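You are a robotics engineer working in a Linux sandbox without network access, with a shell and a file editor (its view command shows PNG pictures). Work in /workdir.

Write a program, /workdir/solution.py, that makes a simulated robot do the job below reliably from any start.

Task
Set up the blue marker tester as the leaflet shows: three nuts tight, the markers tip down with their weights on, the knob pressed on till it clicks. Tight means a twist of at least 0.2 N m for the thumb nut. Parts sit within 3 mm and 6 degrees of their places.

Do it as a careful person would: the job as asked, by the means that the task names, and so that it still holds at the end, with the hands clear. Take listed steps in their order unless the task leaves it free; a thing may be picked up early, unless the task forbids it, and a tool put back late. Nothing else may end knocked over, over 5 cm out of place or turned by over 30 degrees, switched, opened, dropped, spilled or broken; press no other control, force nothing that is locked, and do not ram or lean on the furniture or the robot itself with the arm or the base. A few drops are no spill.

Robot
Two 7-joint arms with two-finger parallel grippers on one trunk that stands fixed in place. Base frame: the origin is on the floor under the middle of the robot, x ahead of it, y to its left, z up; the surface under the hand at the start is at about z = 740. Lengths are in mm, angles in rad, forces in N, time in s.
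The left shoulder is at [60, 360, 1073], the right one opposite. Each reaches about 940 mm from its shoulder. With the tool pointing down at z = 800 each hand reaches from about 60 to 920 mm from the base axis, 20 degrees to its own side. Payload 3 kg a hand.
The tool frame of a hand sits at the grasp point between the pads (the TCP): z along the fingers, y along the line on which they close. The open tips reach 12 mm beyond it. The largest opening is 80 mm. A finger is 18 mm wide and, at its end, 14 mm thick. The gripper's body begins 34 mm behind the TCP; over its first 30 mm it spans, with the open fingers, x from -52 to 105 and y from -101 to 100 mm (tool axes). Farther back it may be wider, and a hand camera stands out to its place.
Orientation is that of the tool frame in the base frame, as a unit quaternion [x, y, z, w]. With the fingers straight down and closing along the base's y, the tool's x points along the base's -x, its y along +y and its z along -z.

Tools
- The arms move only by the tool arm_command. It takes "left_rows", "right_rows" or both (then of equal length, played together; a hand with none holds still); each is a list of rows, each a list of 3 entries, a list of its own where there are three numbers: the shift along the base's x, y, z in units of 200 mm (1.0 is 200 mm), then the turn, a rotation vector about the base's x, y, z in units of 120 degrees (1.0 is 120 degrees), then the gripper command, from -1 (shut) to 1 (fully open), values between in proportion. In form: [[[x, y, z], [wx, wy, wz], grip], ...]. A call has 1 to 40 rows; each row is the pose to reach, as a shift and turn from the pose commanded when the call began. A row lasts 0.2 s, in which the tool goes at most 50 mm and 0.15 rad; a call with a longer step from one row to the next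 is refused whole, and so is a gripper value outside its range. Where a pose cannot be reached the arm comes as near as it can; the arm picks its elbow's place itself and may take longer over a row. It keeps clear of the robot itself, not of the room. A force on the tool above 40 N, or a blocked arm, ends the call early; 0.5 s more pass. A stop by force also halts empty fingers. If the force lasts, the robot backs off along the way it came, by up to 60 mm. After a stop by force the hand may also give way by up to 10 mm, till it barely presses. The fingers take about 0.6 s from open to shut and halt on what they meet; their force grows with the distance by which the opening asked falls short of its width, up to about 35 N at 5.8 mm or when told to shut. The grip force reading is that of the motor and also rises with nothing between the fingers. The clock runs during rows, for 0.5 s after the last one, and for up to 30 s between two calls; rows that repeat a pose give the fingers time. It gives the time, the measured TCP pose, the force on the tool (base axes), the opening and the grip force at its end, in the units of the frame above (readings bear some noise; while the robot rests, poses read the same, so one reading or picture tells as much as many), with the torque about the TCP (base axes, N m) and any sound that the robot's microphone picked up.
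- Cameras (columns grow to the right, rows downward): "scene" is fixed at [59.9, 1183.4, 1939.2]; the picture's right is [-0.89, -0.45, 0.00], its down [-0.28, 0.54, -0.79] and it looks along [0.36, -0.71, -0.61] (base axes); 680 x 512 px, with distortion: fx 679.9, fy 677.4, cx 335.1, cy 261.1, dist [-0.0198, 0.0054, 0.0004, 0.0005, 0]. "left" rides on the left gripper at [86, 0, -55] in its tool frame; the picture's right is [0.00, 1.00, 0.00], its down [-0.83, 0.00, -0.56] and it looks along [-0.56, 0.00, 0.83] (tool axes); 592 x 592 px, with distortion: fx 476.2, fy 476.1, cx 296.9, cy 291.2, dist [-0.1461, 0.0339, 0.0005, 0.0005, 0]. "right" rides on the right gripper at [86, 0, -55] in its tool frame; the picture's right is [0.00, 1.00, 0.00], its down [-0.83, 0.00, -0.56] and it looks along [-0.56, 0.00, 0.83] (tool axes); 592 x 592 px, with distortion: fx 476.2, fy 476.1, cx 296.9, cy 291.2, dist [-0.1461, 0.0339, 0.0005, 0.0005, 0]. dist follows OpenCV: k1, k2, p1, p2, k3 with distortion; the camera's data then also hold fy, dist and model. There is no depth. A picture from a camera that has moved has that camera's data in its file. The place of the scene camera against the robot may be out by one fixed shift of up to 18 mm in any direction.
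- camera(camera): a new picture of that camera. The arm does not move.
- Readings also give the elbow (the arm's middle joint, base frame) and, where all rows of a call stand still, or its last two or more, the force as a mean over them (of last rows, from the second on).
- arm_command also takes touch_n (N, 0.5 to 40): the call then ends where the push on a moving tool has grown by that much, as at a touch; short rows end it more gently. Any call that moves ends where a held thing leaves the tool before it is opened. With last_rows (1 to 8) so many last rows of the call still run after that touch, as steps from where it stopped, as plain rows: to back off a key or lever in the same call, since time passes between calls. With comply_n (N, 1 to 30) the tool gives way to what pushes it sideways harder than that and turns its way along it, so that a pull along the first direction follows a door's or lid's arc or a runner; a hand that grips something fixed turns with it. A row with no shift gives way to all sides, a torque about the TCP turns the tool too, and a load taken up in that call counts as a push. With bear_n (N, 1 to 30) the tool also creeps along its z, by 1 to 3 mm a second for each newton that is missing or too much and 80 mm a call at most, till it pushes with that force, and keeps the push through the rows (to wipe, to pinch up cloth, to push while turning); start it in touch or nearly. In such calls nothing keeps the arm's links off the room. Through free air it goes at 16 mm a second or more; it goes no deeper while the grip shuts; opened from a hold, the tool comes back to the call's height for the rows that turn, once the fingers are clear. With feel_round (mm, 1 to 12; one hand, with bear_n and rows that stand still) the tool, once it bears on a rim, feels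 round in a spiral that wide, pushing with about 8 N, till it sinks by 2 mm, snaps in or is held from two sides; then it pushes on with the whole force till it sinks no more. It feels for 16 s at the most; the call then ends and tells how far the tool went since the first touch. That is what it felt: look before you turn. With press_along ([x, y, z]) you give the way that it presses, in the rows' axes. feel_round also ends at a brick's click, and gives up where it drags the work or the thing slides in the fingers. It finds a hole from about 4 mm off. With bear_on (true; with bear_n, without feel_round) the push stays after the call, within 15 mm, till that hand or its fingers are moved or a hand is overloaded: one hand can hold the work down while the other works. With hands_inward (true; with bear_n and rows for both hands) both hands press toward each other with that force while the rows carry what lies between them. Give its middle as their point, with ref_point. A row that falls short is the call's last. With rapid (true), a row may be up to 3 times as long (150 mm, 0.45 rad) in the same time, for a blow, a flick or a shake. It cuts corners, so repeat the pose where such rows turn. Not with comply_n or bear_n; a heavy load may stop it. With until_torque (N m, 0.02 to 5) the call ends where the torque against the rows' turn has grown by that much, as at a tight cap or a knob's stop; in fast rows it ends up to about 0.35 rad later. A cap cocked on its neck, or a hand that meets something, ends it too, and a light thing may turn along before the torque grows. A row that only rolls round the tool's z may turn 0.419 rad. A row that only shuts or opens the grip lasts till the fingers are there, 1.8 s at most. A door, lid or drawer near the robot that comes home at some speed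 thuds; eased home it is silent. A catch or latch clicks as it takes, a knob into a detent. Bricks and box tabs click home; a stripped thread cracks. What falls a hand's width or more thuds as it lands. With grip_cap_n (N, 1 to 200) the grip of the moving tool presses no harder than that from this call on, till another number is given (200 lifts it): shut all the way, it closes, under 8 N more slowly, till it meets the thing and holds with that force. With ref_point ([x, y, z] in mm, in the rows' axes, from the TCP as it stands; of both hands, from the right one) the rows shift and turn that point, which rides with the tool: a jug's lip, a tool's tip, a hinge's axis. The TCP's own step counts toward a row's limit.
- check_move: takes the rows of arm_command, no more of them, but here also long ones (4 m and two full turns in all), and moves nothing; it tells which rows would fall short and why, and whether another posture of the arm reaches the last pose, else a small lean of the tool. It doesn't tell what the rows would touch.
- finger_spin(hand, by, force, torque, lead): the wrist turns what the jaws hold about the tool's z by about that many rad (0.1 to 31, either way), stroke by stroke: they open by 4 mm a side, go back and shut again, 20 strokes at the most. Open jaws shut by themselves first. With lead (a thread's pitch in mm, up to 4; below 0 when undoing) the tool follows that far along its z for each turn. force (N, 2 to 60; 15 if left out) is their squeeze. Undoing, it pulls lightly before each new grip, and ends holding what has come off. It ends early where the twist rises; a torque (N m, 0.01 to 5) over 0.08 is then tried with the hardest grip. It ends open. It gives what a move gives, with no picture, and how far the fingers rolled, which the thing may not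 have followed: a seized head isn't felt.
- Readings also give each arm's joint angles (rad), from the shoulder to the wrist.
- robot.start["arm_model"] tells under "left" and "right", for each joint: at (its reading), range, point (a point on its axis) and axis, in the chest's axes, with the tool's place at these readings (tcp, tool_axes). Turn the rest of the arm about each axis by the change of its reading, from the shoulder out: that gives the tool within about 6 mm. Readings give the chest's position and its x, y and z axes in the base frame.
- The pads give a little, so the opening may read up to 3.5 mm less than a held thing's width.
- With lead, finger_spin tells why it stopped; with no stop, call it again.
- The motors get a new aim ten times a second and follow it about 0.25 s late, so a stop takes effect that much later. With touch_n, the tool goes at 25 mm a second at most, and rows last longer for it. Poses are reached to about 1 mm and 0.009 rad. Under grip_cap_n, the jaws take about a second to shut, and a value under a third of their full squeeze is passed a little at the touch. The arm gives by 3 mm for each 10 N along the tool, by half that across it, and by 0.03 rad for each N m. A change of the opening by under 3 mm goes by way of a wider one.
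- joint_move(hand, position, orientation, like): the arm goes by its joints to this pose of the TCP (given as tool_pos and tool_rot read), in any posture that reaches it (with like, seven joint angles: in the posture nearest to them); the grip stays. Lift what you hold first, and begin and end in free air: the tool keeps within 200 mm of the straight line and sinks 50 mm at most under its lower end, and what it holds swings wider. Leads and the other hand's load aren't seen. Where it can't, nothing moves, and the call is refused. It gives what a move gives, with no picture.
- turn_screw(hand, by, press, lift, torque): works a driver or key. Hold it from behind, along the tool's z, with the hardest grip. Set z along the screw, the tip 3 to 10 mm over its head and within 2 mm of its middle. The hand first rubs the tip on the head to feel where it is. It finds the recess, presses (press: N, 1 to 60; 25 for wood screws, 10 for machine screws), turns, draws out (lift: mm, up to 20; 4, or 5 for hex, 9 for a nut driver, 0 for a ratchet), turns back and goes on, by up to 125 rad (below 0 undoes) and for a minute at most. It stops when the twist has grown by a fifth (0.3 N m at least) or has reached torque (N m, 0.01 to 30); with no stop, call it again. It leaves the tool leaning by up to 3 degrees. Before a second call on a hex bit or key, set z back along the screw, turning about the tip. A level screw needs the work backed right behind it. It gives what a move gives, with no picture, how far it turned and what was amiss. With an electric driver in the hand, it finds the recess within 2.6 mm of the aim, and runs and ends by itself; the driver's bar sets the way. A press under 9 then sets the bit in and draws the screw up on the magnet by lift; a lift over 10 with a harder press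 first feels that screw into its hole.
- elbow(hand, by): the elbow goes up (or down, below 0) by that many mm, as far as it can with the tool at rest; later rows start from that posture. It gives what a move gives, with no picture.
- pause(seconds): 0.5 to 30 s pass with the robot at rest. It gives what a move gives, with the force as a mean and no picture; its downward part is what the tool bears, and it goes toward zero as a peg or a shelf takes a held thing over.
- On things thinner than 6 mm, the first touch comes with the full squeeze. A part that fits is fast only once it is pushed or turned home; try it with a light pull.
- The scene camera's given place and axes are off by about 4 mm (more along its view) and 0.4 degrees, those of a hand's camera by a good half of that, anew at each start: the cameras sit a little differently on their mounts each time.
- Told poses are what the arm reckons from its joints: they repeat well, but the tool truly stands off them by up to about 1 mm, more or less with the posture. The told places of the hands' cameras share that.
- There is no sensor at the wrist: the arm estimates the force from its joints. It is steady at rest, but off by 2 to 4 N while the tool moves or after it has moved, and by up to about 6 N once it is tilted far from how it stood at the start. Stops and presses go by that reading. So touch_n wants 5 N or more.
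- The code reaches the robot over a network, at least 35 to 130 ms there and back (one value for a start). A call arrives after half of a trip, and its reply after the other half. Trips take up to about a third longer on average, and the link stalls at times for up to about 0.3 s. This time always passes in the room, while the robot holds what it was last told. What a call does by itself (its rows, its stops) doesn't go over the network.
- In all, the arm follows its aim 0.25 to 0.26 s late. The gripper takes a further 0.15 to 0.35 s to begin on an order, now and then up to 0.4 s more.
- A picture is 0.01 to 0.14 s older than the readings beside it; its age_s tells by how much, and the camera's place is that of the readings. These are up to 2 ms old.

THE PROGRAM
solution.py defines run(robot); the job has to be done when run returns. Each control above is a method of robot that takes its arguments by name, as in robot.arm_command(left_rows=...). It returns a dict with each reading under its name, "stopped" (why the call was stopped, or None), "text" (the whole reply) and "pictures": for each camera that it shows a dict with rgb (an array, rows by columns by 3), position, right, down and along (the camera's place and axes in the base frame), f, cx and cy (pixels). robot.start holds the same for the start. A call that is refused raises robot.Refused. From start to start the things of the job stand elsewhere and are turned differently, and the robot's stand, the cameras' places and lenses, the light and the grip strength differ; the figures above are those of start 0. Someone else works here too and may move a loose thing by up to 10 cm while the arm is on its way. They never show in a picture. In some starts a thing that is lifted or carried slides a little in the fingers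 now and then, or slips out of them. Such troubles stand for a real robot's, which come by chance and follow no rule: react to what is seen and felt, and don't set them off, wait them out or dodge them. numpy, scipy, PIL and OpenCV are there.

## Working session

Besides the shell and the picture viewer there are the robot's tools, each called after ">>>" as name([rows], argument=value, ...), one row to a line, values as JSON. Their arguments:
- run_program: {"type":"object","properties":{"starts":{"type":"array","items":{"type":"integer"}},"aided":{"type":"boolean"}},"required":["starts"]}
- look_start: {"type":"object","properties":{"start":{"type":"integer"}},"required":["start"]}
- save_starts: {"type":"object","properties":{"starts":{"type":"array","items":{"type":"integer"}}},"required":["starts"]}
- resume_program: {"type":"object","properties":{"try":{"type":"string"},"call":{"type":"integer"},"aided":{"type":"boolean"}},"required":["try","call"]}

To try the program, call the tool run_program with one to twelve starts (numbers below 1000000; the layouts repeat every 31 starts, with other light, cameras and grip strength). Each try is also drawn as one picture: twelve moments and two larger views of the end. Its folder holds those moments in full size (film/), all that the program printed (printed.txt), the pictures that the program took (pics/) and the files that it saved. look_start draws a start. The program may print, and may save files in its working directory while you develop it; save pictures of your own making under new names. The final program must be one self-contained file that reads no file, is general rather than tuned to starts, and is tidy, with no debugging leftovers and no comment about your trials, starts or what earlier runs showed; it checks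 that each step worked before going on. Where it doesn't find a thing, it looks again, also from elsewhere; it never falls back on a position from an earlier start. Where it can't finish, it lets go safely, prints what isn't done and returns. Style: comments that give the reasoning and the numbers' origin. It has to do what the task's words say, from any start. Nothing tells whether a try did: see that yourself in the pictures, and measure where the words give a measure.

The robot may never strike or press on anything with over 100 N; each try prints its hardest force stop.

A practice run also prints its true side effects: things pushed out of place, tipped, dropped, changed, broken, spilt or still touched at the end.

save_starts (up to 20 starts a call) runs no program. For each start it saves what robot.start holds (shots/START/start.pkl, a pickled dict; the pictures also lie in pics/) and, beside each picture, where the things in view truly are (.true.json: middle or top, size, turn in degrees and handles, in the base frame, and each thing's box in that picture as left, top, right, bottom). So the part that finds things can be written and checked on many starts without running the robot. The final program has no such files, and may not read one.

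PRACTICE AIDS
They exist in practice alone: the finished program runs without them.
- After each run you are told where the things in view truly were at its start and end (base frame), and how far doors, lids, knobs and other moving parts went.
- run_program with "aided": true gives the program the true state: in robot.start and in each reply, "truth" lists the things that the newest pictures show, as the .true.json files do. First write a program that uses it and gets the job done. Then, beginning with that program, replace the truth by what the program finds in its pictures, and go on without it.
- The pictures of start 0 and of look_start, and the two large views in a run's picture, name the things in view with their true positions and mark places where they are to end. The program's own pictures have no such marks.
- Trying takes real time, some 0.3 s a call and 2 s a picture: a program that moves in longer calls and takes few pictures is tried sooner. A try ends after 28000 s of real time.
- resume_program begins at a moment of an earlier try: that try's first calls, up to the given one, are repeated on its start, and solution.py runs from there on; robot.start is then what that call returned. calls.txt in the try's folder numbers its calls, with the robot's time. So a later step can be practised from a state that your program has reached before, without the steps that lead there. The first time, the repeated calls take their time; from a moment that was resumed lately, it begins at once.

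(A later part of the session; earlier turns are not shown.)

```bash
cd /workdir; cat src/s8_scene.py
```

```text
# ---------------------------------------------------------------- the scene

MOVABLE = MARKER, PILLAR, DISC, BAR, *SMALL_KINDS  # those that are the most trouble to move come first
DEAR = 14  # the price of a move above which it is better to set the part down elsewhere first


class Scene:
    """What is known about the things on the table, and what can be done with them."""

    def __init__(self):
        self.things, self.ghosts, self.ground, self.tester = [], [], BARE_TABLE, None

    def without(self, *gone):
        return [thing for thing in self.things if thing not in gone]

    def less(self, *gone):
        """The scene as it would be without some things."""
        other = copy.copy(self)
        other.things = self.without(*gone)
        return other

    def relief(self, *gone):
        return Relief(self.ground, self.without(*gone))

    def room(self, *gone):
        return Room(self.relief(*gone))

    def loose(self, *kinds):
        return [thing for thing in self.things if thing.kind in kinds and not thing.fitted]

    def missing(self, *kinds):
        return [kind for kind in kinds for _ in range(kind.count - sum(thing.kind is kind for thing in self.things))]

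    def goal(self, step):
        return self.tester.pose @ Pose([*step.at, step.seat])

    def place(self, step):
        """The goal, or for what stands in a guide, the goal as the bar's play has moved it."""
        goal = self.goal(step)
        if step.mate is TESTER:
            return goal
        bar = next(thing for thing in self.things if thing.kind is BAR)
        return goal.shifted((bar.pose([0, step.at[1], 0]) - goal.p) * [1, 1, 0])

    def tip_offset(self, step, pose):
        """From the middle of a step's guide to the tip of a marker in this pose."""
        return (pose(MARKER.bottom * UP) - self.place(step).p) * [1, 1, 0]

    # ---- seeing

    def take_stock(self, views):
        """Keeps what still lies where it lay, and looks for the rest: the large things by their
        footprints, pillars and markers on the board, and then all that is left anywhere."""
        first = not self.tester
        if first:
            self.tester = Thing(TESTER, find_flat(TESTER, views, *blue_maps(views), range(-45, 45, 5))[0], fitted=True)
            self.things = [self.tester]
        else:
            steady(views, [self.tester, *self.loose(BOARD)], self.relief())
        for thing in self.loose(BOARD, *MOVABLE):
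            pose = self.find_again(thing, views)
            if not pose:
                self.things.remove(thing)
            elif not agree(thing.kind, pose, thing.pose, 2):
                thing.pose = pose
        covered, bare = mat_maps(views)
        for kind in self.missing(BOARD, DISC, BAR):
            self.find_large(kind, views, covered, bare)
        if first:
            steady(views, self.things, self.relief())
            for thing in self.things:
                thing.pose = fit(thing.kind.shape, thing.pose, views, FLAT, cover=self.relief(thing))[0]
            self.ground = foreign_ground(covered, bare, self.relief(), self.tester.pose)
        for board in self.loose(BOARD):
            self.find_at(views, [Thing(PILLAR, board.pose @ Pose([*at, 35])) for at in PILLAR_PEGS]
                         + [Thing(MARKER, board.pose @ Pose([*at, 70])) for at in RACK_HOLES])
        self.things += find_parts(views, self.things, self.ground, self.missing(*SMALL_KINDS, PILLAR, MARKER), self.ghosts)
        self.find_at(views, [ghost for ghost in self.ghosts if ghost.lodged and self.missing(ghost.kind)])
        self.name_colours(views)

    def find_large(self, kind, views, covered, bare):
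        known = self.relief()
        free = known.heights == TABLE
        yaws = {BOARD: range(-180, 180, 4), DISC: [0], BAR: range(0, 180, 4)}[kind]
        pose, score = find_flat(kind, views, covered * free, np.maximum(bare, 0.7 * ~free).astype(np.float32), yaws, known)
        if score > SEEN:
            self.things.append(Thing(kind, pose))

    def find_at(self, views, guesses):
        """Takes up those of the guessed things that the views show and that are still missing."""
        fits = [(guess, *self.refit(guess, views)) for guess in guesses if self.vacant(guess)]
        for guess, pose, score in sorted(fits, key=lambda entry: -entry[2]):
            if score > SEEN and self.missing(guess.kind) and self.vacant(guess):
                self.things.append(Thing(guess.kind, pose, lodged=guess.lodged))

    def vacant(self, guess):
        return all(np.linalg.norm(guess.pose.p - thing.pose.p) > 14 for thing in self.things if thing.kind is guess.kind)

    def name_colours(self, views):
        """There is one marker of each colour; those without a name get the names that suit them best."""
        markers = [marker for marker in self.loose(MARKER) if not marker.colour]
        shares = [colour_shares(views, marker.pose, self.relief(marker)) for marker in markers]
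        names = itertools.permutations({'black', 'blue', 'red'} - {thing.colour for thing in self.things}, len(markers))
        for marker, name in zip(markers, max(names, key=lambda order: sum(map(dict.get, shares, order)))):
            marker.colour = name

    def refit(self, thing, views):
        """The fit of a thing from the pose that it should have, and its score."""
        kind, cover = thing.kind, self.relief(thing)
        if thing.lodged:
            doubt = [3, 3, 0.2, 2, 2, 0] if kind is WEIGHT else [1, 1, 3, 2, 2, 0.5]
        else:
            doubt = [3, 3, 0, *[2 * (kind in (PILLAR, MARKER) and thing.pose.tilt < 20)] * 2, 3]
        # Of a tall part the upper end is what shows, and what matters.
        focus = thing.pose([0, 0, max(kind.top - 20, 0) * (thing.pose.tilt < 20) * kind.turned])
        near = best_views(views, focus, cover) if len(views) > 2 and kind.turned else views
        density = 1.4 if len(views) > 2 else 2.2
        near = [view.closer(thing.pose.p, kind.size + 20, density) for view in near]
        fits = [(0, fit(kind.shape, thing.pose, near, doubt, (12, *WIDE), cover))]
        if fits[0][1][1] < 0.5 and thing.pose.tilt < 20 and (kind is MARKER or kind is WEIGHT and thing.lodged):
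            # A marker may lean to any side in its hole, and takes its weight along.
            depth, slants = (30, (4, 8)) if kind is MARKER else (132, (2.6,))
            for slant, yaw in itertools.product(slants, range(0, 360, 60)):
                R = turn(about_z(yaw) @ [np.radians(slant), 0, 0])
                start = Pose(thing.pose(-depth * UP), R) @ Pose(depth * UP)
                fits.append((0.1, fit(kind.shape, start, near, doubt, WIDE, cover)))
        return max(fits, key=lambda entry: entry[1][1] - entry[0])[1]

    def find_again(self, thing, views, reach=9):
        """Where the views show a thing that was known before, or None if it isn't there."""
        if thing.lodged or thing.kind.size > 30:
            pose, score = self.refit(thing, views)
            return pose if score > SEEN else None
        site = Site(views, thing.pose.p, self.without(thing), self.relief(thing), thing.kind.size + 13 + reach)
        worth, pose = site.identify(thing.kind, reach, thing.pose) if site.views else (0, None)
        return pose if worth > LIKELY else None

    def drift(self, view, cover, tilt=0):
        """The arm's reckoning is off by up to 1 mm, by its posture. This gives the shift from the map to
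        where the tester and the parts that sit snugly on it are for the arm as it stands."""
        anchors = [thing for thing in self.things if thing.fitted and thing.kind in (TESTER, KNOB, DISC, NUT, PILLAR)]
        centre = self.tester.pose.p
        return fit(Group(anchors, centre), Pose(centre), [view], [1.2, 1.2, 0.5 + 2 * tilt, tilt, tilt, 0.2], (12, *WIDE),
                   cover)[0] @ Pose(-centre)

    def sight(self, step, view, held):
        """A step's place, and the middle of the mouth that leads to it, as this view shows them."""
        drift = self.drift(view, self.relief(held))
        mouth = self.place(step).at_height(self.tester.pose.p[2] + step.mouth).p
        mate = min((thing for thing in self.things if thing.fitted and thing.kind is step.mate),
                   key=lambda thing: np.linalg.norm(thing.pose.p - mouth))
        play = 2 if step.mate is MARKER else 0.8
        seen = fit(mate.kind.shape, drift @ mate.pose, [view.closer(drift(mouth), 24, 2.5)], [play, play, 0.2, 0, 0, 0],
                   WIDE, self.relief(mate, held))[0]
        mouth = seen(mate.kind.top * UP if mate.kind.turned else mate.pose.inverse()(mouth))
        place = drift @ self.place(step)
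        off = (mouth - place.p) * [1, 1, 0]
        if step.mate is TESTER:
            return place.shifted(off), mouth
        # A marker leans as far as it can. Pushed further, its tip would be levered away, so a weight comes down
        # nearer to the middle by its own play.
        return place, mouth - 0.7 * unit(off) * (step.mate is MARKER)

    def true_up(self, view):
        """Between tips and weights a camera's tilt of 0.3 degrees counts, so this trues the view to the tester."""
        cover = Group(thing for thing in self.things if thing.lodged and thing.kind in (BAR, BUSH, MARKER, WEIGHT))
        view.camera = self.drift(view, cover, tilt=0.3).inverse() @ view.camera

    def screens(self, thing):
        """What may hide a part on the tester."""
        return Group(other for other in self.without(thing) if other.lodged)

    def sight_tip(self, step, view, marker):
        """How far the tip of a marker that is held in its bush is off the guide's middle; nothing if it isn't seen."""
        self.true_up(view)
        place = self.place(step)
        pose, score = fit(MARKER.shape, place, [view.closer(place(MARKER.bottom * UP), 30, 2.5)], [1.5, 1.5, 0.1, 0.3, 0.3, 0],
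                          WIDE, self.screens(marker))
        return self.tip_offset(step, pose) * (score > SEEN)

    def gauge(self, views):
        """Finds where the parts that have play stand within it. Gives those that aren't seen."""
        doubts = {DISC: [0.4, 0.4, 0.2, 0, 0, 0], BAR: [0.6, 0.6, 0.2, 0, 0, 0.3], MARKER: [2, 2, 0.2, 2, 2, 0],
                  WEIGHT: [3, 3, 0.3, 2, 2, 0]}
        unseen = []
        for view in views:
            self.true_up(view)
        for kind, doubt in doubts.items():
            for thing in (thing for thing in self.things if thing.fitted and thing.kind is kind):
                near = [view.closer(thing.pose.p, kind.size + 20, 2.2) for view in views]
                pose, score = fit(kind.shape, thing.pose, near, doubt, (12, *WIDE), self.screens(thing))
                if score > SEEN:
                    thing.pose = pose
                else:
                    unseen.append(thing)
        return unseen

    # ---- planning

    def parts_for(self, step):
        """Those nearest to the tester come first, since it grows round them. One that blocks the place has to be it."""
        parts = sorted((thing for thing in self.loose(step.kind) if thing.colour == step.colour),
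                       key=lambda thing: np.linalg.norm((thing.pose.p - self.tester.pose.p)[:2]))
        return [thing for thing in parts if np.linalg.norm(thing.pose.p - self.goal(step).p) < 14] or parts

    def riders(self, thing):
        """The parts that lie or lean on a thing."""
        top = grown(Relief(BARE_TABLE, [thing]).heights, 1.5)
        found = []
        for other in self.loose(*MOVABLE):
            points = other.skin()
            below = top[cell_of(points)]
            aloft = leans(other.pose) or points[:, 2].min() > TABLE + 3
            if aloft and other.pose.p[2] > thing.pose.p[2] - 3 * (not leans(thing.pose)) and other is not thing and np.any(
                    (below > TABLE) & (np.abs(points[:, 2] - below) < 2.5)):
                found.append(other)
        return found

    def choose(self, step):
        """A part for the step and the plan that takes it straight to its place; None for what there isn't."""
        offers = []
        for thing in self.parts_for(step):
            goal, rise = self.goal(step).shifted(step.left_over * UP), step.depth + 30
            rests = tip_in_view(goal, rise) if step.kind is MARKER else seated_at(step.kind, goal, rise)
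            plan = None if self.riders(thing) else plan_move(self.room(thing), thing, rests)
            if plan and (plan.price < DEAR or thing.moves):
                return thing, plan
            aside = self.plan_aside(thing)
            if plan and not (aside and aside.price + 8 < plan.price):
                offers.append((plan.price, thing, plan))
            else:
                offers.append((aside.price + 8 if aside else 99, thing, None))
        return min(offers, key=lambda offer: offer[0])[1:] if offers else (None, None)

    def plan_aside(self, thing, *gone, waiting=()):
        """The plan that sets a thing down on a bare place, were those others gone."""
        if any(rider not in gone for rider in self.riders(thing)):
            return None
        room = self.room(thing, *gone)
        return plan_move(room, thing, self.rests(room, thing, waiting))

    def rests(self, room, thing, waiting=()):
        """Round each part that waits for this one to be moved, as much is kept free as the disc would cover."""
        goal = self.tester.pose.p
        relief = Relief(self.ground, self.without(thing) + [Thing(DISC, Pose(other.pose.p)) for other in waiting])
        return on_table(room, thing, free_spots(relief, thing.kind, thing.pose.p, goal), goal)

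    def parking_place(self, arm):
        """Where a hand can best set down what it holds. An upright marker can only go back to its rack."""
        kind, room, bound, best = arm.thing.kind, self.room(arm.thing), 99, arm.source
        for extra, ps, Rs, rise in self.rests(room, arm.thing)(arm.grasp) if kind is not MARKER or best.tilt > 20 else ():
            bound, place, _ = room.cheapest(arm.side, ps, Rs, extra + posture_prices(arm.side, ps, Rs, rise),
                                            kind.width, [kind.width + RELEASE], bound)
            best = place @ arm.grasp.tool.inverse() if place else best
        return best

    def neighbours(self, thing):
        return [other for kind in MOVABLE for other in self.loose(kind) if other is not thing
                and np.linalg.norm(other.pose.p - thing.pose.p) < other.kind.size + 130]

    def next_aside(self, thing, waiting=()):
        """What has to be set aside next so that this thing can be, with its plan; None if there is no way."""
        plan = self.plan_aside(thing, waiting=waiting)
        if plan and plan.price < 2 * DEAR:
            return thing, plan
        gone = [other for other in self.neighbours(thing) if other not in waiting]
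        freest = self.plan_aside(thing, *gone) if len(waiting) < 3 else None
        for other in list(gone) if freest else ():
            trial = self.plan_aside(thing, *(rest for rest in gone if rest is not other))
            if trial and trial.price < max(1.5 * DEAR, freest.price + 4):
                gone.remove(other)
        for other in gone[::-1] if freest else ():
            found = self.next_aside(other, (*waiting, thing))
            if found:
                return found
        return (thing, plan) if plan else None

    def choose_rake(self, thing, markers):
        """One of the markers and the plan to take it, such that it can rake this thing out; None if there is no way.
        The hand leans outward for reach, with its camera on top."""
        if thing.kind not in SMALL_KINDS or self.riders(thing):
            return None
        sides = sorted(SIDES, key=lambda side: side != nearer_side(thing.pose.p))
        markers = sorted(markers, key=lambda marker: np.linalg.norm(marker.pose.p - thing.pose.p))
        for side, pitch, marker in itertools.product(sides, (37, 20), markers):
            stay = seated_at(MARKER, marker.pose, 60)
            plan = plan_move(self.room(marker), marker,
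                             lambda grasp: stay(grasp) * bool(grasp.pitch == pitch and grasp.tool.p[2] > 50), [side])
            if plan and Rake(self.relief(thing, marker), side, plan.grasp.tool.inverse(), thing).plan():
                return marker, plan
        return None

    def urgent(self, steps):
        """Goes through the steps in thought, and gives the parts that had better be set aside at once:
        they won't go straight to their places, and will be harder to get at when they are due."""
        future, found = self, []
        for step in steps:
            thing, plan = future.choose(step)
            if thing and not plan:
                now, then = self.plan_aside(thing), future.plan_aside(thing)
                if not then or now and now.price + 1 < then.price:
                    found.append(thing)
            future = future.less(thing)
            future.things.append(Thing(step.kind, self.goal(step), fitted=True))
        return found


def leans(pose):
    return abs(pose.tilt - 90 * round(pose.tilt / 90)) > 4


def change(kind, old, new):
    """The least motion that takes a part from one pose to another that looks the same as new."""
    if kind.turned:
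        R = swing(old.axis, new.axis * (-1 if kind.two_ended and new.axis @ old.axis < 0 else 1))
    else:
        R = min((new.R @ about_z(a) @ old.R.T for a in (0, 180)), key=lambda R: -np.trace(R))
    return Pose(new.p, R) @ Pose(-old.p)


def agree(kind, one, other, mm, degrees=10):
    return (np.linalg.norm(one.p - other.p) < mm
            and np.degrees(np.linalg.norm(turn_vector(change(kind, one, other).R))) < degrees)
```

```bash
cd /workdir; cat src/s5_search.py src/s4_world.py
```

```text
# ---------------------------------------------------------------- finding small parts

CHANCE = 0.33  # how well an edge of a wrong guess matches a cluttered picture


def sphere_of_axes(step=15):
    axes = []
    for tilt in np.radians(np.arange(0, 181, step)):
        for a in np.linspace(0, 2 * np.pi, max(1, round(360 / step * np.sin(tilt))), endpoint=False):
            axes.append([np.sin(tilt) * np.cos(a), np.sin(tilt) * np.sin(a), np.cos(tilt)])
    return np.array(axes)


AXES = sphere_of_axes()
# A long part stands or lies about level, and its heading has to be tried more finely.
LONG_AXES = np.array([UP, *(axis for axis in sphere_of_axes(4.5) if abs(axis[2]) < 0.1)])


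def underside(kind, axes):
    """How far a turned part reaches below its middle when its axis points these ways."""
    r, h = kind.shape.bodies[0].outline.T
    up = np.asarray(axes)[..., 2:]
    return np.max(r * np.sqrt(np.maximum(1 - up ** 2, 0)) - h * up, axis=-1)


def explained(view, things, relief):
    """The pixels at which the edges of things that are already known lie."""
    mask = np.zeros(view.usable.shape, np.uint8)
    for thing in things:
        points, ways = thing.kind.shape.edges(thing.pose, view.eye)
        shown = view.shows(points) & ~relief.hides(points, view.eye)
        ends = view.project(points[shown, None] + ways[shown, None] * thing.kind.shape.step * [[-0.6], [0.6]])
        cv2.polylines(mask, list(ends.round().astype(np.int32)), False, 1)
    return grown(mask > 0, 2.3)


def busy_spots(views, things, relief, zone, wanted):
    """Places in the zone round which the views agree on edges that no known thing accounts for."""
    floor = cv2.morphologyEx(relief.heights, cv2.MORPH_OPEN, disc_kernel(8))
    points = raised(CELLS[zone], floor[zone] + 12)
    total, count = np.zeros((2,) + zone.shape, np.float32)
    for view in views:
        strays = cv2.GaussianBlur(view.crests[0] ** 3 * ~explained(view, things, relief), (0, 0), 1.2)
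        uv = view.project(points)
        shown = view.pixel(view.usable, uv)
        shown[shown] = ~relief.hides(points[shown], view.eye)
        total[zone] += shown * np.minimum(view.pixel(strays, uv), 0.3)
        count[zone] += shown
    kernel = disc_kernel(8).astype(np.float32)
    busy = cv2.GaussianBlur(cv2.filter2D(total, -1, kernel) / (cv2.filter2D(count, -1, kernel) + kernel.sum() / 2), (0, 0), 1.5)
    rows, cols = np.nonzero((busy == grown(busy, 6)) & (busy > 0.015) & zone)
    peaks = CELLS[rows, cols][np.argsort(-busy[rows, cols])]
    # A long part gives several peaks, none of them at its middle.
    middles = [pose.p[:2] for kind in (PILLAR, MARKER) if kind in wanted for pose in
               footprint_matches(kind, busy * zone, 0 * busy, range(0, 180, 10), lying=True, count=18)]
    spots = []
    for xy in [*middles, *peaks]:
        spot = np.r_[xy, floor[cell_of(xy)] + 12]
        if np.mean(relief.at(spot + 12 * AXES) > spot[2]) < 0.4 and all(np.linalg.norm(spot - other) > 10 for other in spots):
            spots.append(spot)
    return spots[:len(wanted) + 14 + len(middles) // 3]


def best_views(views, centre, relief, count=5):
    """The nearest of the views that show a place well."""
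    probes = centre + 9 * np.r_[np.eye(3), -np.eye(3)[:2]]
    worth = [np.mean(view.shows(probes) & ~relief.hides(probes, view.eye)) ** 2 / np.linalg.norm(view.eye - centre)
             for view in views]
    return [views[i] for i in np.argsort(worth)[::-1][:count] if worth[i] > 0.25 * max(worth)]


class Site:
    """What the views show round one place, made ready for trying parts on it."""

    def __init__(self, views, centre, things, relief, reach):
        self.centre, self.relief = np.array(centre, float), relief
        self.views = [view.closer(self.centre, reach) for view in best_views(views, self.centre, relief)]
        near = [thing for thing in things if np.linalg.norm(thing.pose.p - centre) < thing.kind.size + reach + 50]
        self.taken = [explained(view, near, relief) for view in self.views]
        self.ridges = [self.ridge_stack(view, taken) for view, taken in zip(self.views, self.taken)]
        self.solid, self.props = cv2.erode(relief.heights, disc_kernel(1)), grown(relief.heights, 2)
        self.bearing = cv2.morphologyEx(self.props, cv2.MORPH_CLOSE, np.ones((13, 13), np.uint8))
        heights = relief.at(self.centre + 13 * AXES)
        self.floors = np.unique(np.round(np.percentile(heights[heights < heights.min() + 22], [5, 95])))

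    @staticmethod
    def ridge_stack(view, taken):
        """Per edge direction and pixel: what an edge there adds to a guess."""
        clear, angle = view.crests
        stack = []
        for way in range(WAYS):
            fitting = clear * np.clip((np.cos(2 * (angle - way * np.pi / WAYS)) - 0.4) / 0.45, 0, 1)
            near = np.maximum(grown(fitting, 1), 0.7 * grown(fitting, 2.3)) - CHANCE
            stack.append(np.where(taken, np.minimum(near, 0.1), near) * view.usable)
        return np.array(stack, np.float32)

    def tone_share(self, tone, pose=None, kind=None):
        """The share of a part's pixels (or of those round the centre) that have the tone."""
        points = self.centre + 6 * AXES if pose is None else pose(0.8 * kind.shape.skin(4))
        hits = [view.pixel(view.tone(tone), view.project(points))[view.shows(points) & ~self.relief.hides(points, view.eye)]
                for view in self.views]
        return np.concatenate(hits + [[False]]).mean()

    def guesses(self, kind, reach, count=6):
        """The best poses on a grid of places and axes, each resting on a floor that there is here."""
        axes = LONG_AXES if kind.size > 30 else AXES
        steps = np.arange(-reach, reach + 0.1, 1.5)
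        shifts = np.array(list(itertools.product(steps, steps, self.floors - self.floors[0])))
        centres = raised(np.tile(self.centre[:2], (len(axes), 1)), self.floors[0] + underside(kind, axes))
        edges, counted = kind.shape.aspects
        scores = np.zeros((len(axes), len(shifts)), np.float32)
        for view, ridges in zip(self.views, self.ridges):
            sight = unit(view.eye - centres)
            cosine = np.clip((sight * axes).sum(1), -1, 1)
            across = unit(sight - cosine[:, None] * axes)
            frames = np.stack([across, np.cross(axes, across), axes], 1)
            aspect = np.round(np.degrees(np.arccos(cosine)) / 10).astype(int)
            points, ways = edges[aspect, :, :3] @ frames + centres[:, None], edges[aspect, :, 3:] @ frames
            uv = view.project(points)
            way = way_index(view.normals(points, ways, uv))
            shown = counted[aspect] & ~self.relief.hides(points, view.eye)
            size = ridges.shape[1]
            at = way * size ** 2 + uv.round().astype(int) @ [1, size]
            moves = (view.project(self.centre + shifts) - view.project(self.centre)).round().astype(int) @ [1, size]
            for i in range(len(axes)):
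                scores[i] += ridges.take(at[i, shown[i], None] + moves, mode='clip').sum(0)
        poses, best = [], scores.max(1)
        while len(poses) < count and best.max() > -np.inf:
            i = np.argmax(best)
            poses.append(Pose(centres[i] + shifts[np.argmax(scores[i])], swing(UP, axes[i])))
            best[axes @ axes[i] > np.cos(np.radians(25))] = -np.inf
        return poses

    def merit(self, kind, pose):
        """By how many mm of edge per view a pose matches better than chance."""
        total = 0.0
        for view, taken in zip(self.views, self.taken):
            points, uv, normals = view.outline(kind.shape, pose, self.relief)
            if len(points):
                gap, clear = view.nearest_edges(uv, normals, 2)
                match = clear * np.exp(-(gap / 1.5) ** 2) - CHANCE
                total += np.where(view.pixel(taken, uv), np.minimum(match, 0.1), match).sum()
        return total * kind.shape.step / max(len(self.views), 1)

    def variants(self, kind, guess):
        """The fit of a guess, and the same standing or lying flat on the nearest floor if it comes near that."""
        pose = fit(kind.shape, guess, self.views, [2, 2, 0.7, 8, 8, 8], (3, 2, 2, 1.5), self.relief)[0]
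        yield pose
        flat = 90 * round(pose.tilt / 90)
        if abs(pose.tilt - flat) < 24:
            axis = unit(pose.axis * ([1, 1, 0] if flat == 90 else UP))
            middles = self.floors + underside(kind, axis)
            pose = Pose(pose.p, swing(UP, axis)).at_height(middles[np.argmin(np.abs(middles - pose.p[2]))])
            yield fit(kind.shape, pose, self.views, [2, 2, 0, 0, 0, 8], (4, 3, 2, 1.5), self.relief)[0]

    def worth(self, kind, pose):
        """The merit of a pose, less what speaks against it: being inside things, or resting on nothing."""
        points = pose(kind.shape.skin(4))
        sunk = np.mean(self.solid[cell_of(points)] > points[:, 2] + 3)
        if abs(pose.tilt - 90 * round(pose.tilt / 90)) > 0.1:
            propped = np.any(self.props[cell_of(points)] > np.maximum(points[:, 2], self.floors[0] + 5) - 3)
            doubt = 8 if propped else 25
        else:
            doubt = 0 if self.bearing[cell_of(pose.p)] > points[:, 2].min() - 3 else 50
        return self.merit(kind, pose) - 400 * sunk - doubt

    def identify(self, kind, reach, expected=None):
        """The best pose of a part of this kind here, and its worth, to which the right colour adds up to 40.
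        A pose that points as the expected one does is favoured, and half as much one that is end for end."""
        def favour(pose):
            angle = 90 if expected is None else degrees_between(pose.axis, expected.axis)
            return 25 * (angle < 15) + 13 * (angle > 165)

        guesses = self.guesses(kind, reach) + ([] if expected is None else [expected, expected @ Pose(R=DOWN)])
        found = [(self.worth(kind, pose), pose) for guess in guesses for pose in self.variants(kind, guess)]
        worth, pose = max(found, key=lambda entry: entry[0] + favour(entry[1]))
        return worth + 80 * (min(self.tone_share(kind.tone, pose, kind), 0.7) - 0.2), pose


SURE, LIKELY = 55, 20  # worths at which a part is taken at once, and for want of a better one


def haunted(ghosts, kind, pose):
    return any(ghost.kind is kind and np.linalg.norm(ghost.pose.p - pose.p) < 12 for ghost in ghosts)


def find_parts(views, known, ground, wanted, ghosts):
    """Looks for a part of each kind in the list. Those that are sure go first, since what they explain
    brings their neighbours out. ghosts: places where a closer look has found nothing; they come last."""
    zone = ~grown(ground > TABLE, 5)
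    wanted, found, tried = list(wanted), [], {}
    while wanted:
        things = known + found
        relief = Relief(ground, things)
        offers = []
        for spot in busy_spots(views, things, relief, zone, wanted):
            key = tuple(spot), sum(np.linalg.norm(thing.pose.p - spot) < 55 for thing in found)
            if key not in tried:
                site = Site(views, spot, things, relief, 22 + max(kind.size for kind in wanted))
                tried[key] = [(*site.identify(kind, 12), kind) for kind in dict.fromkeys(wanted)
                              if site.views and site.tone_share(kind.tone) > 0.1]
            offers += [(min(worth, LIKELY + 1) if haunted(ghosts, kind, pose) else worth, pose, kind)
                       for worth, pose, kind in tried[key]]
        fresh = []
        for worth, pose, kind in sorted(offers, key=lambda offer: -offer[0]):
            gaps = [np.linalg.norm(thing.pose.p - pose.p) for thing in found + fresh]
            if kind in wanted and min(gaps, default=99) > 17 and worth > (SURE if fresh else LIKELY):
                fresh.append(Thing(kind, pose))
                wanted.remove(kind)
        if not fresh:
            break
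        found += fresh
    return found


def colour_shares(views, pose, relief):
    """How much of the band at a marker's upper end has each colour."""
    points = pose(np.outer(np.arange(38, 63, 3), UP))
    shares = {tone: np.concatenate([view.pixel(view.tone(tone), view.project(points))[
        view.shows(points) & ~relief.hides(points, view.eye)] for view in best_views(views, points[4], relief)] + [[False]]).mean()
        for tone in ('red', 'blue')}
    return {**shares, 'black': 1 - max(shares.values())}


# ---------------------------------------------------------------- the map

# The table is mapped in cells of 2 mm, as far as the arms reach.
CELL, CORNER = 2.0, np.array([200.0, -800.0])
CELLS = np.stack(np.meshgrid(np.arange(CORNER[0], 1200, CELL), np.arange(CORNER[1], 800, CELL), indexing='ij'), -1)


def cell_of(points):
    at = (np.asarray(points)[..., :2] - CORNER) / CELL + 0.5
    return (np.clip(at[..., 0], 0, CELLS.shape[0] - 1).astype(int),
            np.clip(at[..., 1], 0, CELLS.shape[1] - 1).astype(int))


def raised(xy, z):
    return np.concatenate([xy, np.broadcast_to(z, xy.shape[:-1])[..., None]], -1)


@dataclass(eq=False)
class Thing:
    kind: Kind
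    pose: Pose
    colour: str = ''
    lodged: bool = False  # on or in another part, not on the table
    fitted: bool = False  # at its place for good
    moves: int = 0        # how often it was set down elsewhere
    barred: tuple = ()    # grasps that failed on it

    def skin(self, step=1.5):
        return self.pose(self.kind.shape.skin(step))


class Relief:
    """The height of whatever stands on each cell."""
    SIGHT = np.r_[5:60:4, 60:260:8]

    def __init__(self, ground, things=()):
        self.heights = ground.copy()
        for thing in things:
            points = thing.skin()
            np.maximum.at(self.heights, cell_of(points), points[:, 2].astype(np.float32))

    def at(self, points):
        return self.heights[cell_of(points)]

    def clearance(self, z):
        """Per cell, the mm to the nearest thing that reaches above this height."""
        return cv2.distanceTransform((self.heights < z).astype(np.uint8), cv2.DIST_L2, 5) * CELL

    def hides(self, points, eye):
        rays = points[..., None, :] + unit(eye - points)[..., None, :] * self.SIGHT[:, None]
        return np.any(self.at(rays) > rays[..., 2] + 4, axis=-1)


BARE_TABLE = np.full(CELLS.shape[:2], TABLE, np.float32)


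def tone_map(views, tone, z):
    """Per cell: how many views show the point at height z, and in how many it has the tone."""
    seen, toned = np.zeros((2,) + BARE_TABLE.shape, np.float32)
    for view in views:
        uv = view.project(raised(CELLS, z))
        shown = view.pixel(view.usable, uv)
        seen += shown
        toned += shown & view.pixel(view.tone(tone), uv)
    return seen, toned


def footprint_matches(kind, inside, outside, yaws, lying=False, count=6):
    """The places and yaws at which the kind's footprint covers most of inside and its fringe most of outside."""
    reach = int(kind.size / CELL) + 8
    found = []
    for yaw in yaws:
        R = about_z(yaw) @ turn([0, np.pi / 2 * lying, 0])
        corners = (kind.shape.skin(4) @ R.T)[:, 1::-1] / CELL + reach
        body = cv2.fillConvexPoly(np.zeros((2 * reach + 1,) * 2, np.float32),
                                  cv2.convexHull(corners.round().astype(np.int32)), 1)
        fringe = grown(body, 5) - body
        match = cv2.filter2D(inside, -1, body / body.sum()) + cv2.filter2D(outside, -1, fringe / fringe.sum())
        best = np.unravel_index(np.argmax(match), match.shape)
        found.append((match[best], Pose([*CELLS[best], 0], R)))
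    return [pose for _, pose in sorted(found, key=lambda entry: -entry[0])[:count]]


FLAT = [4, 4, 0, 0, 0, 3]    # doubts of a thing that lies flat at a known height
WIDE = 8, 6, 4, 3, 2, 1.5    # reaches, in pixels, of a fit from a rough place
SEEN = 0.21                  # the score from which a thing counts as seen: chance gives up to 0.17


def find_flat(kind, views, inside, outside, yaws, cover=None):
    """The best fit of a large thing that stands flat on the table, and its score."""
    rough = footprint_matches(kind, inside, outside, yaws)
    return max((fit(kind.shape, pose.at_height(TABLE - kind.bottom), views, FLAT, WIDE, cover) for pose in rough),
               key=lambda found: found[1])


class Group:
    """Several things that are fitted as one, round the point centre."""

    def __init__(self, things, centre=np.zeros(3)):
        self.members = [(thing.kind.shape, thing.pose.shifted(-centre)) for thing in things]

    def edges(self, pose, eye):
        return map(np.concatenate, zip(*(shape.edges(pose @ place, eye) for shape, place in self.members)))

    def hides(self, points, eye):
        """Slower than a relief, but it leaves the view free under an overhang."""
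        rays = points[:, None] + unit(eye - points)[:, None] * np.arange(1, 150, 2.5)[:, None]
        return np.any([shape.holds(place.inverse()(rays)).any(1) for shape, place in self.members], axis=0)


def steady(views, things, cover):
    """Cameras point about 0.2 degrees off, which is 1.5 mm from the height of a survey. Each view is
    turned till the known things lie right in it, so that the views agree about the small parts."""
    for view in views:
        off = fit(Group(things, view.eye), Pose(view.eye), [view], [0.4, 0.4, 0.4, 0.2, 0.2, 0.2], (4, 3, 2, 1.5), cover)[0]
        view.camera = Pose(view.eye) @ off.inverse() @ view.camera


def blue_maps(views):
    seen, blue = tone_map(views, 'blue', TABLE - TESTER.bottom)
    share = blue / np.maximum(seen, 1)
    return share, 1 - share


def mat_maps(views):
    """The cells that are covered by something, and those where some view shows the bare mat."""
    seen, mat = tone_map(views, 'mat', TABLE + 8)
    bare = (mat > 0.2 * seen) & (mat > 0)
    return ((seen > 0) & ~bare).astype(np.float32), bare.astype(np.float32)


def foreign_ground(covered, bare, known, tester):
    """Heights of all that isn't part of the job: large patches that hide the mat, and what wasn't seen."""
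    on_mat = cv2.fillConvexPoly(np.zeros(bare.shape, np.uint8), cv2.convexHull(cv2.findNonZero(
        cv2.morphologyEx(bare.astype(np.uint8), cv2.MORPH_OPEN, disc_kernel(12)))), 1) > 0
    other = cv2.medianBlur((bare == 0).astype(np.uint8), 9).astype(bool) & ~grown(known.heights > TABLE, 2)
    # Parts are under 45 mm across, so a patch that holds a circle of 56 mm is something else.
    cores = cv2.erode(other.astype(np.uint8), disc_kernel(14))
    other = grown(cv2.morphologyEx(cores, cv2.MORPH_CLOSE, disc_kernel(20)), 15) > 0
    # Behind the tester stand leaflets, 270 mm high, which lean back by 26 degrees: they rise by
    # 2 mm for each mm from their front edge. The other kit's pens are 160 mm high.
    behind = other & (CELLS[..., 0] > tester.p[0] + 115)
    slope = np.minimum(np.cumsum(behind, axis=0) * CELL * 2.05 + 8, 270)
    tall = np.where(behind, slope, 160)
    beside = ~on_mat & (CELLS[..., 0] < tester.p[0] + 115) & (covered > 0) | (CELLS[..., 0] < 400)
    return (TABLE + np.where(other, np.where(beside, 40, tall), 0)).astype(np.float32)
```

```bash
cd /workdir; cat src/s3_kit.py; cat src/s7_arm.py
```

```text
# ---------------------------------------------------------------- the kit

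# All sizes are in mm, measured on the kit with the hand cameras. A part's origin is its middle, and
# its z points up once it is fitted.
TABLE = 740.0


@dataclass(eq=False)
class Kind:
    name: str
    shape: Shape
    count: int = 1
    tone: str = 'grey'
    width: float = 0       # across the place where it is gripped
    zone: tuple = (0, 0)   # the heights between which it can be gripped
    lean: float = 20       # degrees by which the hand may lean while it is fitted
    turned: bool = True    # the same from all sides
    two_ended: bool = False

    def bottom(self):
        return self.shape.skin(4)[:, 2].min()

    def top(self):
        return self.shape.skin(4)[:, 2].max()

    def size(self):
        return np.linalg.norm(self.shape.skin(4), axis=1).max()


def pin(radius, low, high, x=0, y=0, chamfer=0):
    top = [(radius, high - chamfer), (radius - chamfer, high)] if chamfer else [(radius, high)]
    return Lathe([(0, low), (radius, low), *top, (0, high)], at=(x, y, 0))


def hole(radius, low, high, x=0, y=0):
    return Lathe([(0, low), (radius, low), (radius, high), (0, high)], at=(x, y, 0), cut=True)


# Places on the tester, from the middle of its top; x points away from the robot, y to the left.
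SPINDLE, SHAFT = (0, 0), (-58, -82)
STUDS = (42, 88), (42, -88)
GUIDES = (42, 40), (42, 0), (42, -40)
SPINDLE_TOP, SHAFT_TOP, STUD_TOP = 40, 10, 90
TESTER = Kind('tester', Shape(
    Box((-79.7, -109.7, -40), (79.7, 109.7, 0), 1.4), pin(4, 0, SPINDLE_TOP, chamfer=1), pin(3, 0, SHAFT_TOP, *SHAFT),
    *(pin(4, 0, STUD_TOP, *stud, chamfer=1) for stud in STUDS),
    *(Box((80, y - 13, -40), (98, y + 13, -36)) for y in (-65, 65)),
    *(pin(5, -36, -32, 90, y) for y in (-65, 65)), step=4), tone='blue', turned=False)

# The parts board with its pegs and the marker rack, from the middle of its top.
PILLAR_PEGS = [(50, y) for y in (-46, 0, 46)]
RACK_HOLES = [(100, y) for y in (-46, 0, 46)]
BOARD = Kind('board', Shape(
    Box((-125, -70, -10), (125, 70, 0)), Box((82, -70, 0), (118, 70, 48)),
    *(pin(radius, 0, 6, x, y) for x, radius in ((-100, 3.5), (-50, 7), (0, 7), (50, 3.5)) for y in (-46, 0, 46)),
    *(hole(9.5, 8, 48, *at) for at in RACK_HOLES), step=4), turned=False)

KNOB = Kind('knob', Shape(Lathe([(3, -9), (12.4, -9), (12.4, -5.9), (10.3, -5), (10.4, 7.3), (8.9, 9), (0, 9)])),
            tone='red', width=22, zone=(-5, 8), lean=15)
RING = Kind('ring', Shape(Lathe([(4.5, -4.3), (5.2, -5), (13.75, -5), (13.75, 5), (5.2, 5), (4.5, 4.3)])),
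            tone='brown', width=27.5, zone=(-5, 5), lean=15, two_ended=True)
DISC_FACE = -4.4
DISC = Kind('disc', Shape(Lathe([(4.5, -10), (66.1, -10), (66.1, DISC_FACE), (15.8, DISC_FACE), (15.8, 10), (5.2, 10),
                                 (4.5, 9)]), step=3), width=31.4, zone=(-4, 10))
NUT = Kind('nut', Shape(Lathe([(4.3, -7.5), (8, -7.5), (8, -3.5), (13.2, -3.5), (13.2, 7.5), (5.1, 7.5), (4.3, 6.7)])),
           count=3, tone='yellow', width=26.4, zone=(-3.5, 7.5), lean=15)
PILLAR = Kind('pillar', Shape(Lathe([(4.6, -35), (8.8, -35), (8.8, 35), (4.8, 35)])),
              count=2, width=17.8, zone=(-35, 35), lean=48, two_ended=True)
BAR = Kind('bar', Shape(Box((-18, -104, -5), (18, 104, 5), 0.5), *(hole(5.2, -5, 5, 0, y) for y in (-88, 88)),
                        *(hole(12, -5, 5, 0, y) for y in (-40, 0, 40)), step=3),
           width=36, zone=(-5, 5), lean=15, turned=False, two_ended=True)
BUSH = Kind('bush', Shape(Lathe([(8.4, -15), (11.2, -15), (11.2, 0.9), (13.9, 0.9), (13.9, 14.7), (10.1, 14.9), (8.4, 12.8)])),
            count=3, width=27.8, zone=(1, 15), lean=25)
MARKER = Kind('marker', Shape(Lathe([(0, -66), (0.8, -66), (2.2, -64), (2.2, -60), (2.9, -60), (5.1, -52), (5.3, -40), (7.7, -37),
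                                     (7.75, -6.3), (7.75, 34), (7.7, 64), (6.7, 66), (0, 66)])),
              count=3, width=15.8, zone=(-37, 64), lean=48)
WEIGHT = Kind('weight', Shape(Lathe([(0, 0), (8.4, 0), (8.4, -12.8), (9.6, -14), (12.4, -14), (13, -13.4), (13, 13),
                                     (12.05, 14), (0, 14)])),
              count=3, width=26, zone=(-4, 13), lean=25)
SMALL_KINDS = KNOB, RING, NUT, BUSH, WEIGHT
PITCH = 1.25  # of the M8 threads

# Bush, marker and weight each have some play, so a loaded marker leans till all of it is used up: the weight
# then stands 2.8 mm off the middle of the guide, and more by LEVER for each mm that the tip is off the other way.
# That leaves little of the 3 mm that are allowed. So the bar is set to one end of its own play, 0.7 mm,
# each tip right under its guide, and the markers are made to lean back the other way.
LEVER = 0.74


@dataclass(eq=False)
class Step:
    title: str
    kind: Kind
    at: tuple          # where on the tester
    seat: float        # the height of the part's middle over the tester's top, once it is home
    mouth: float       # the height of the top of what it goes onto or into
    mate: Kind = TESTER
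    colour: str = ''
    thing: object = None  # the part, once it is home
    failures: int = 0

    @property
    def depth(self):
        """From where the part meets its mate to where it is home."""
        return self.mouth - self.seat - self.kind.bottom

    @property
    def left_over(self):
        """What remains of that after a push: a nut goes 3 mm onto its thread, and is turned the rest."""
        return self.depth - 3 if self.kind is NUT else 0

    @property
    def slack(self):
        """The mm by which a part that is home may be off its place, through its play and the pictures' errors."""
        return {WEIGHT: 10, MARKER: 6}.get(self.kind, 4.5)

    def undo(self):
        self.thing.fitted, self.thing = False, None


def leaflet():
    """The leaflet's steps 2 to 10. It asks for the markers black, blue, red from the left."""
    hands, thirds = ('left', 'right'), ('left', 'middle', 'right')
    return [Step('the knob', KNOB, SHAFT, 9, SHAFT_TOP),
            Step('the thrust ring', RING, SPINDLE, 5, SPINDLE_TOP),
            Step('the disc', DISC, SPINDLE, 20, SPINDLE_TOP),
            Step('the nut on the spindle', NUT, SPINDLE, 37.5, SPINDLE_TOP),
            *(Step(f'the {name} pillar', PILLAR, at, 35, STUD_TOP) for name, at in zip(hands, STUDS)),
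            Step('the bar', BAR, GUIDES[1], 75, STUD_TOP),
            *(Step(f'the {name} nut', NUT, at, 87.5, STUD_TOP) for name, at in zip(hands, STUDS)),
            *(Step(f'the {name} bush', BUSH, at, 79, 80, BAR) for name, at in zip(thirds, GUIDES)),
            *(Step(f'the {colour} marker', MARKER, at, 82, 94, BUSH, colour) for colour, at in zip(('black', 'blue', 'red'), GUIDES)),
            *(Step(f'the {name} weight', WEIGHT, at, 148, 148, MARKER) for name, at in zip(thirds, GUIDES))]


# ---------------------------------------------------------------- the hand

# The hand camera's place on the hand, from the robot's description.
NOMINAL_MOUNT = Pose([86, 0, -55], np.array([[0, 1, 0], unit([-0.8277, 0, -0.5613]), unit([-0.5613, 0, 0.8277])]).T)


def finger_hulls(opening):
    """Corner points round each finger, in the tool frame."""
    sections = (9.2, 0, 14, 10), (9.2, 0, 15, -8), (11, 2, 28, -24), (13, 2, 30, -38)
    return [np.array([(x, side * (opening / 2 + y), z) for half, inner, outer, z in sections
                      for x in (-half, half) for y in (inner, outer)]) for side in (1, -1)]


class FingerLines:
    """The edges of the finger tips that the hand's own camera sees well."""
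    cut = False

    def __init__(self, opening):
        self.lines = [np.array(ends) * [1, side, 1] + [0, side * opening / 2, 0] for side in (1, -1) for ends in (
            [(9.12, 0.5, 9.16), (9.12, 8, 9.16)], [(9.12, 9.07, -4.6), (9.12, 9.07, 8.4)],
            [(9.12, 13.88, -4), (9.12, 13.88, 8.4)], [(-8.9, 1, -5.5), (-8.9, 7, -5.5)],
            [(-7, 8.28, -5.6), (7, 8.28, -5.6)])]

    def holds(self, points):
        return np.zeros(points.shape[:-1], bool)

    def edges(self, eye, step):
        return np.concatenate([line(start, end, step) for start, end in self.lines])


def true_mount(pictures, opening):
    """Each camera sits a few mm off its nominal place, too much for these fits. Where the fingers
    show in its pictures tells by how much."""
    views = [View(picture, NOMINAL_MOUNT) for picture in pictures]
    fingers = Shape(FingerLines(opening), step=1.0)
    starts = [Pose(shift) for shift in itertools.product(np.arange(-7.5, 8, 2.5), repeat=3)]
    rough = max((fit(fingers, start, views[:1], [3, 3, 3, 0.2, 0.02, 0.2], (8, 5, 3)) for start in starts),
                key=lambda found: found[1])[0]
    pose, score = fit(fingers, Pose(rough.p), views, [3, 3, 3, 0.2, 0.02, 0.2])
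    return pose.inverse() @ NOMINAL_MOUNT, score


# ---------------------------------------------------------------- the arms

ROW_SHIFT, ROW_TURN = 45, 0.14  # mm and radians per row, a little under the robot's limits
ROW_ROLL = 0.4                  # the same for a row that only rolls about the fingers
SLOW_ROLL = 0.065               # at this pace the torque reads true to 0.05 N m
TOUCH = 8                       # N; the force reading is off by up to 4 N in motion
ALOFT = 1060                    # a height at which a hand is clear of everything


class Trouble(Exception):
    """Something didn't go as planned; the scene has to be looked at again."""


class Hands:
    """The two arms and their latest readings."""

    def __init__(self, robot):
        self.robot, self.readings = robot, robot.start
        self.clicked = False
        self.arms = {side: Arm(self, side) for side in SIDES}

    def drive(self, paths, **options):
        """Plays rows of (pose, opening) for one arm or both. Gives the reason of a stop, or None."""
        origins = {arm: arm.pose for arm in paths}
        length = max(map(len, paths.values()))
        for first in range(0, length, 40):
            rows = {}
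            for arm, path in paths.items():
                origin = origins[arm]
                piece = (path + path[-1:] * length)[first:min(first + 40, length)]
                rows[arm.side + '_rows'] = [[((pose.p - origin.p) / 200).tolist(),
                                             (turn_vector(pose.R @ origin.R.T) / np.radians(120)).tolist(),
                                             min(float(opening), 80) / 40 - 1] for pose, opening in piece]
                origins[arm], arm.opening = piece[-1]
            try:
                self.readings = self.robot.arm_command(**rows, **options)
            except self.robot.Refused as refusal:
                raise Trouble(f'a move was refused: {refusal}') from None
            self.clicked |= bool(re.search('heard:.*(snap|click)', self.readings['text']))
            if self.readings['stopped']:
                return self.readings['stopped']
        return None

    def use(self, side, room):
        """One arm works at a time; the other waits well to its own side."""
        for arm in self.arms.values():
            if arm.side != side:
                arm.park(room)
        return self.arms[side]


class Arm:
    def __init__(self, hands, side):
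        self.hands, self.side = hands, side
        self.opening = self.width           # as last told
        self.mount, self.cast = None, None  # of its camera, once they are measured
        self.thing, self.held = None, None  # what it holds, and that thing's pose in the tool frame
        self.grasp, self.source = None, None  # how it took that thing, and from where

    def reading(self, name):
        return self.hands.readings[f'{self.side}_{name}']

    @property
    def pose(self):
        return Pose(self.reading('tool_pos'), Rotation.from_quat(self.reading('tool_rot')).as_matrix())

    @property
    def width(self):
        return self.reading('grip_width')

    @property
    def load(self):
        """The pose of what it holds."""
        return self.pose @ self.held

    @property
    def bulk(self):
        """Points on what it holds, in the tool frame, or None."""
        return self.held(self.thing.kind.shape.skin(4)) if self.thing else None

    def carrying(self, pose):
        """The tool pose that gives this pose to what it holds."""
        return pose @ self.held.inverse()

    def leg(self, start, end, step=ROW_SHIFT, opening=None):
        """The rows of a straight move."""
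        length, angle = sweep(self.side, start, end)
        count = int(max(length / step, angle / ROW_TURN)) + 1
        return [(Pose(p, R), self.opening if opening is None else opening)
                for p, R in zip(*between(self.side, start, end, np.arange(1, count + 1) / count))]

    def play(self, rows, **options):
        """Plays rows; only a stop that the options ask for is no trouble."""
        stop = self.hands.drive({self: rows}, **options)
        if self.thing and ('left the tool' in (stop or '') or not self.grips(self.thing.kind)):
            name, self.thing = self.thing.kind.name, None
            raise Trouble(f'the {name} slipped out of the {self.side} hand')
        if stop and (not options or 'passed its limit' in stop):
            raise Trouble(f'the {self.side} arm met something: {stop}')
        return stop

    def grips(self, kind):
        """The pads give, so the opening reads up to 3.5 mm less than what they hold."""
        return kind.width - 4.5 < self.width < kind.width + 3

    def move(self, end, step=20):
        rows = self.leg(self.pose, end, step)
        self.play(rows + rows[-1:])

    def feel(self, *corners, force=TOUCH):
        """Goes slowly from corner to corner, and tells whether it met something on the way."""
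        rows = [row for start, end in zip(corners, corners[1:]) for row in self.leg(start, end, 5)]
        return bool(self.play(rows + rows[-1:], touch_n=force))

    def regrip_rows(self, start, angle):
        """The rows that let go of a nut, roll back by the angle and grip it again."""
        wide = NUT.width + RELEASE
        back = roll_rows(start, angle, wide, ROW_ROLL)
        return [(start, wide), *back, (back[-1][0], 0)]

    def run_down(self, angle, strokes):
        """Turns a nut down the free part of its thread."""
        down = roll_rows(self.pose, -angle, 0, ROW_ROLL)
        self.play((down + down[-1:] + self.regrip_rows(down[-1][0], angle)) * strokes)

    def twist(self, angle, torque):
        """One stroke on a nut, slow enough for the torque to read true. Tells whether it met the torque."""
        start = self.pose
        met = self.play(roll_rows(start, -angle, 0, SLOW_ROLL), until_torque=torque)
        self.play(self.regrip_rows(self.pose, sweep(self.side, start, self.pose)[1]))
        return bool(met)

    def set_fingers(self, opening):
        self.play([(self.pose, opening)])

    def let_go(self):
        """Opens the fingers a little, and draws them off along their own line."""
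        self.thing = None
        self.set_fingers(self.width + RELEASE + 1)
        self.move(self.pose.shifted(20 * approach(self.pose.R)), 8)

    def travel(self, room, end, opening=None):
        """Up, across and down. The arm lags, so it rests for a row or two at each corner."""
        start = self.pose
        widths = sorted([self.width, self.width if opening is None else opening])
        corners, rows = [start, *route(room, self.side, start, end, *widths, self.bulk), end], []
        for i, (here, there) in enumerate(zip(corners, corners[1:])):
            if i % 2:
                rows += self.leg(here, there, opening=opening)
            elif np.linalg.norm(there.p - here.p) > 0.5:
                rows += rows[-1:] + self.leg(here, there, 20, opening if i else None)
            else:
                continue
            rows += rows[-1:]
        self.play(rows)
        length, angle = sweep(self.side, self.pose, end)
        if length > 8 or angle > 0.08:
            raise Trouble(f'the {self.side} arm fell short of its aim by {length:.0f} mm')

    def land(self, room, end, beyond=0):
        """Comes down to a pose, by touch wherever the hand is within 6 mm of something. Gives the mm that it fell short."""
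        near = room.sinking(self.side, end.p[None], end.R[None], self.width, self.width, self.bulk)[0, 2]
        above = end.shifted(18 * approach(end.R))
        top = above.shifted(max(10, near - 12) * UP)
        self.travel(room, top)
        self.feel(top, above, end.shifted(-beyond * UP))
        return self.pose.p[2] - end.p[2]

    def park(self, room):
        place = Pose([400, 480 * SIDES[self.side], ALOFT], DOWN)
        if np.linalg.norm(self.pose.p - place.p) > 20:
            self.travel(room, place)

    def picture(self):
        return self.hands.robot.camera(camera=self.side)['pictures'][self.side], self.pose, self.width

    def view(self, picture, tool, width, *blind):
        return View(picture, tool @ self.mount, self.cast, [*map(tool, finger_hulls(width)), *blind])

    def look(self):
        return self.view(*self.picture())

    def look_past_load(self):
        """Takes a picture, and corrects from it how the part sits between the pads: they fix it across, but
        it may have slid or swung between them. Gives the view of what lies beyond."""
        kind, shot = self.thing.kind, self.picture()
        across = self.pose.R[:, 1]
        axes = np.array([unit(np.cross(across, UP)), across, approach(self.pose.R)]).T
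        view = self.view(*shot).closer(self.load.p, kind.size + 20, 2.5)
        poses, prices = [fit(kind.shape, self.load, [view], [1, 0.15, 0.8, 0.4, 0.8, 0.4], WIDE, axes=axes)[0]], [0]
        for aside, slide, swung in itertools.product((0, -4, 4, -8, 8), (0, 5, 10, 15, 20), (0, -9, 9)):
            start = self.pose.shifted(aside * axes[:, 0] - slide * UP) @ Pose(R=turn([0, np.radians(swung), 0])) @ self.held
            poses.append(fit(kind.shape, start, [view], [1.5, 0.15, 2, 0.4, 3, 0.4], WIDE, axes=axes)[0])
            # One view confuses slide and swing a little, so a fit that has moved must be clearly better.
            prices.append(0.12 + 0.02 * abs(aside) + 0.01 * slide + 0.008 * abs(swung))
        proofs = [borne_out(kind.shape, pose, view) for pose in poses]
        scores = np.array([proof.sum() for proof in proofs]) / max(map(len, proofs))
        best = np.argmax(scores * (1 - np.array(prices)))
        if scores[best] > SEEN:
            self.held = self.pose.inverse() @ poses[best]
        return self.view(*shot, self.load(kind.shape.skin(4)))


def roll_rows(start, angle, opening, step):
    """The rows of a turn about the vertical. Only a hand that stands straight may roll faster than it turns."""
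    axis, step = (-start.axis, step) if start.tilt > 178.5 else (UP, min(step, ROW_TURN))
    return [(Pose(start.p, turn(a * axis) @ start.R), opening) for a in np.linspace(0, angle, int(abs(angle) / step) + 2)[1:]]


def looking_from(side, eye, yaw, pitch):
    """The tool pose that puts the camera at eye, or as near to it as the arm reaches."""
    R = about_z(yaw) @ turn([0, np.radians(pitch), 0]) @ DOWN
    return within_reach(side, Pose(eye - R @ NOMINAL_MOUNT.p, R), SPAN - 10)
```

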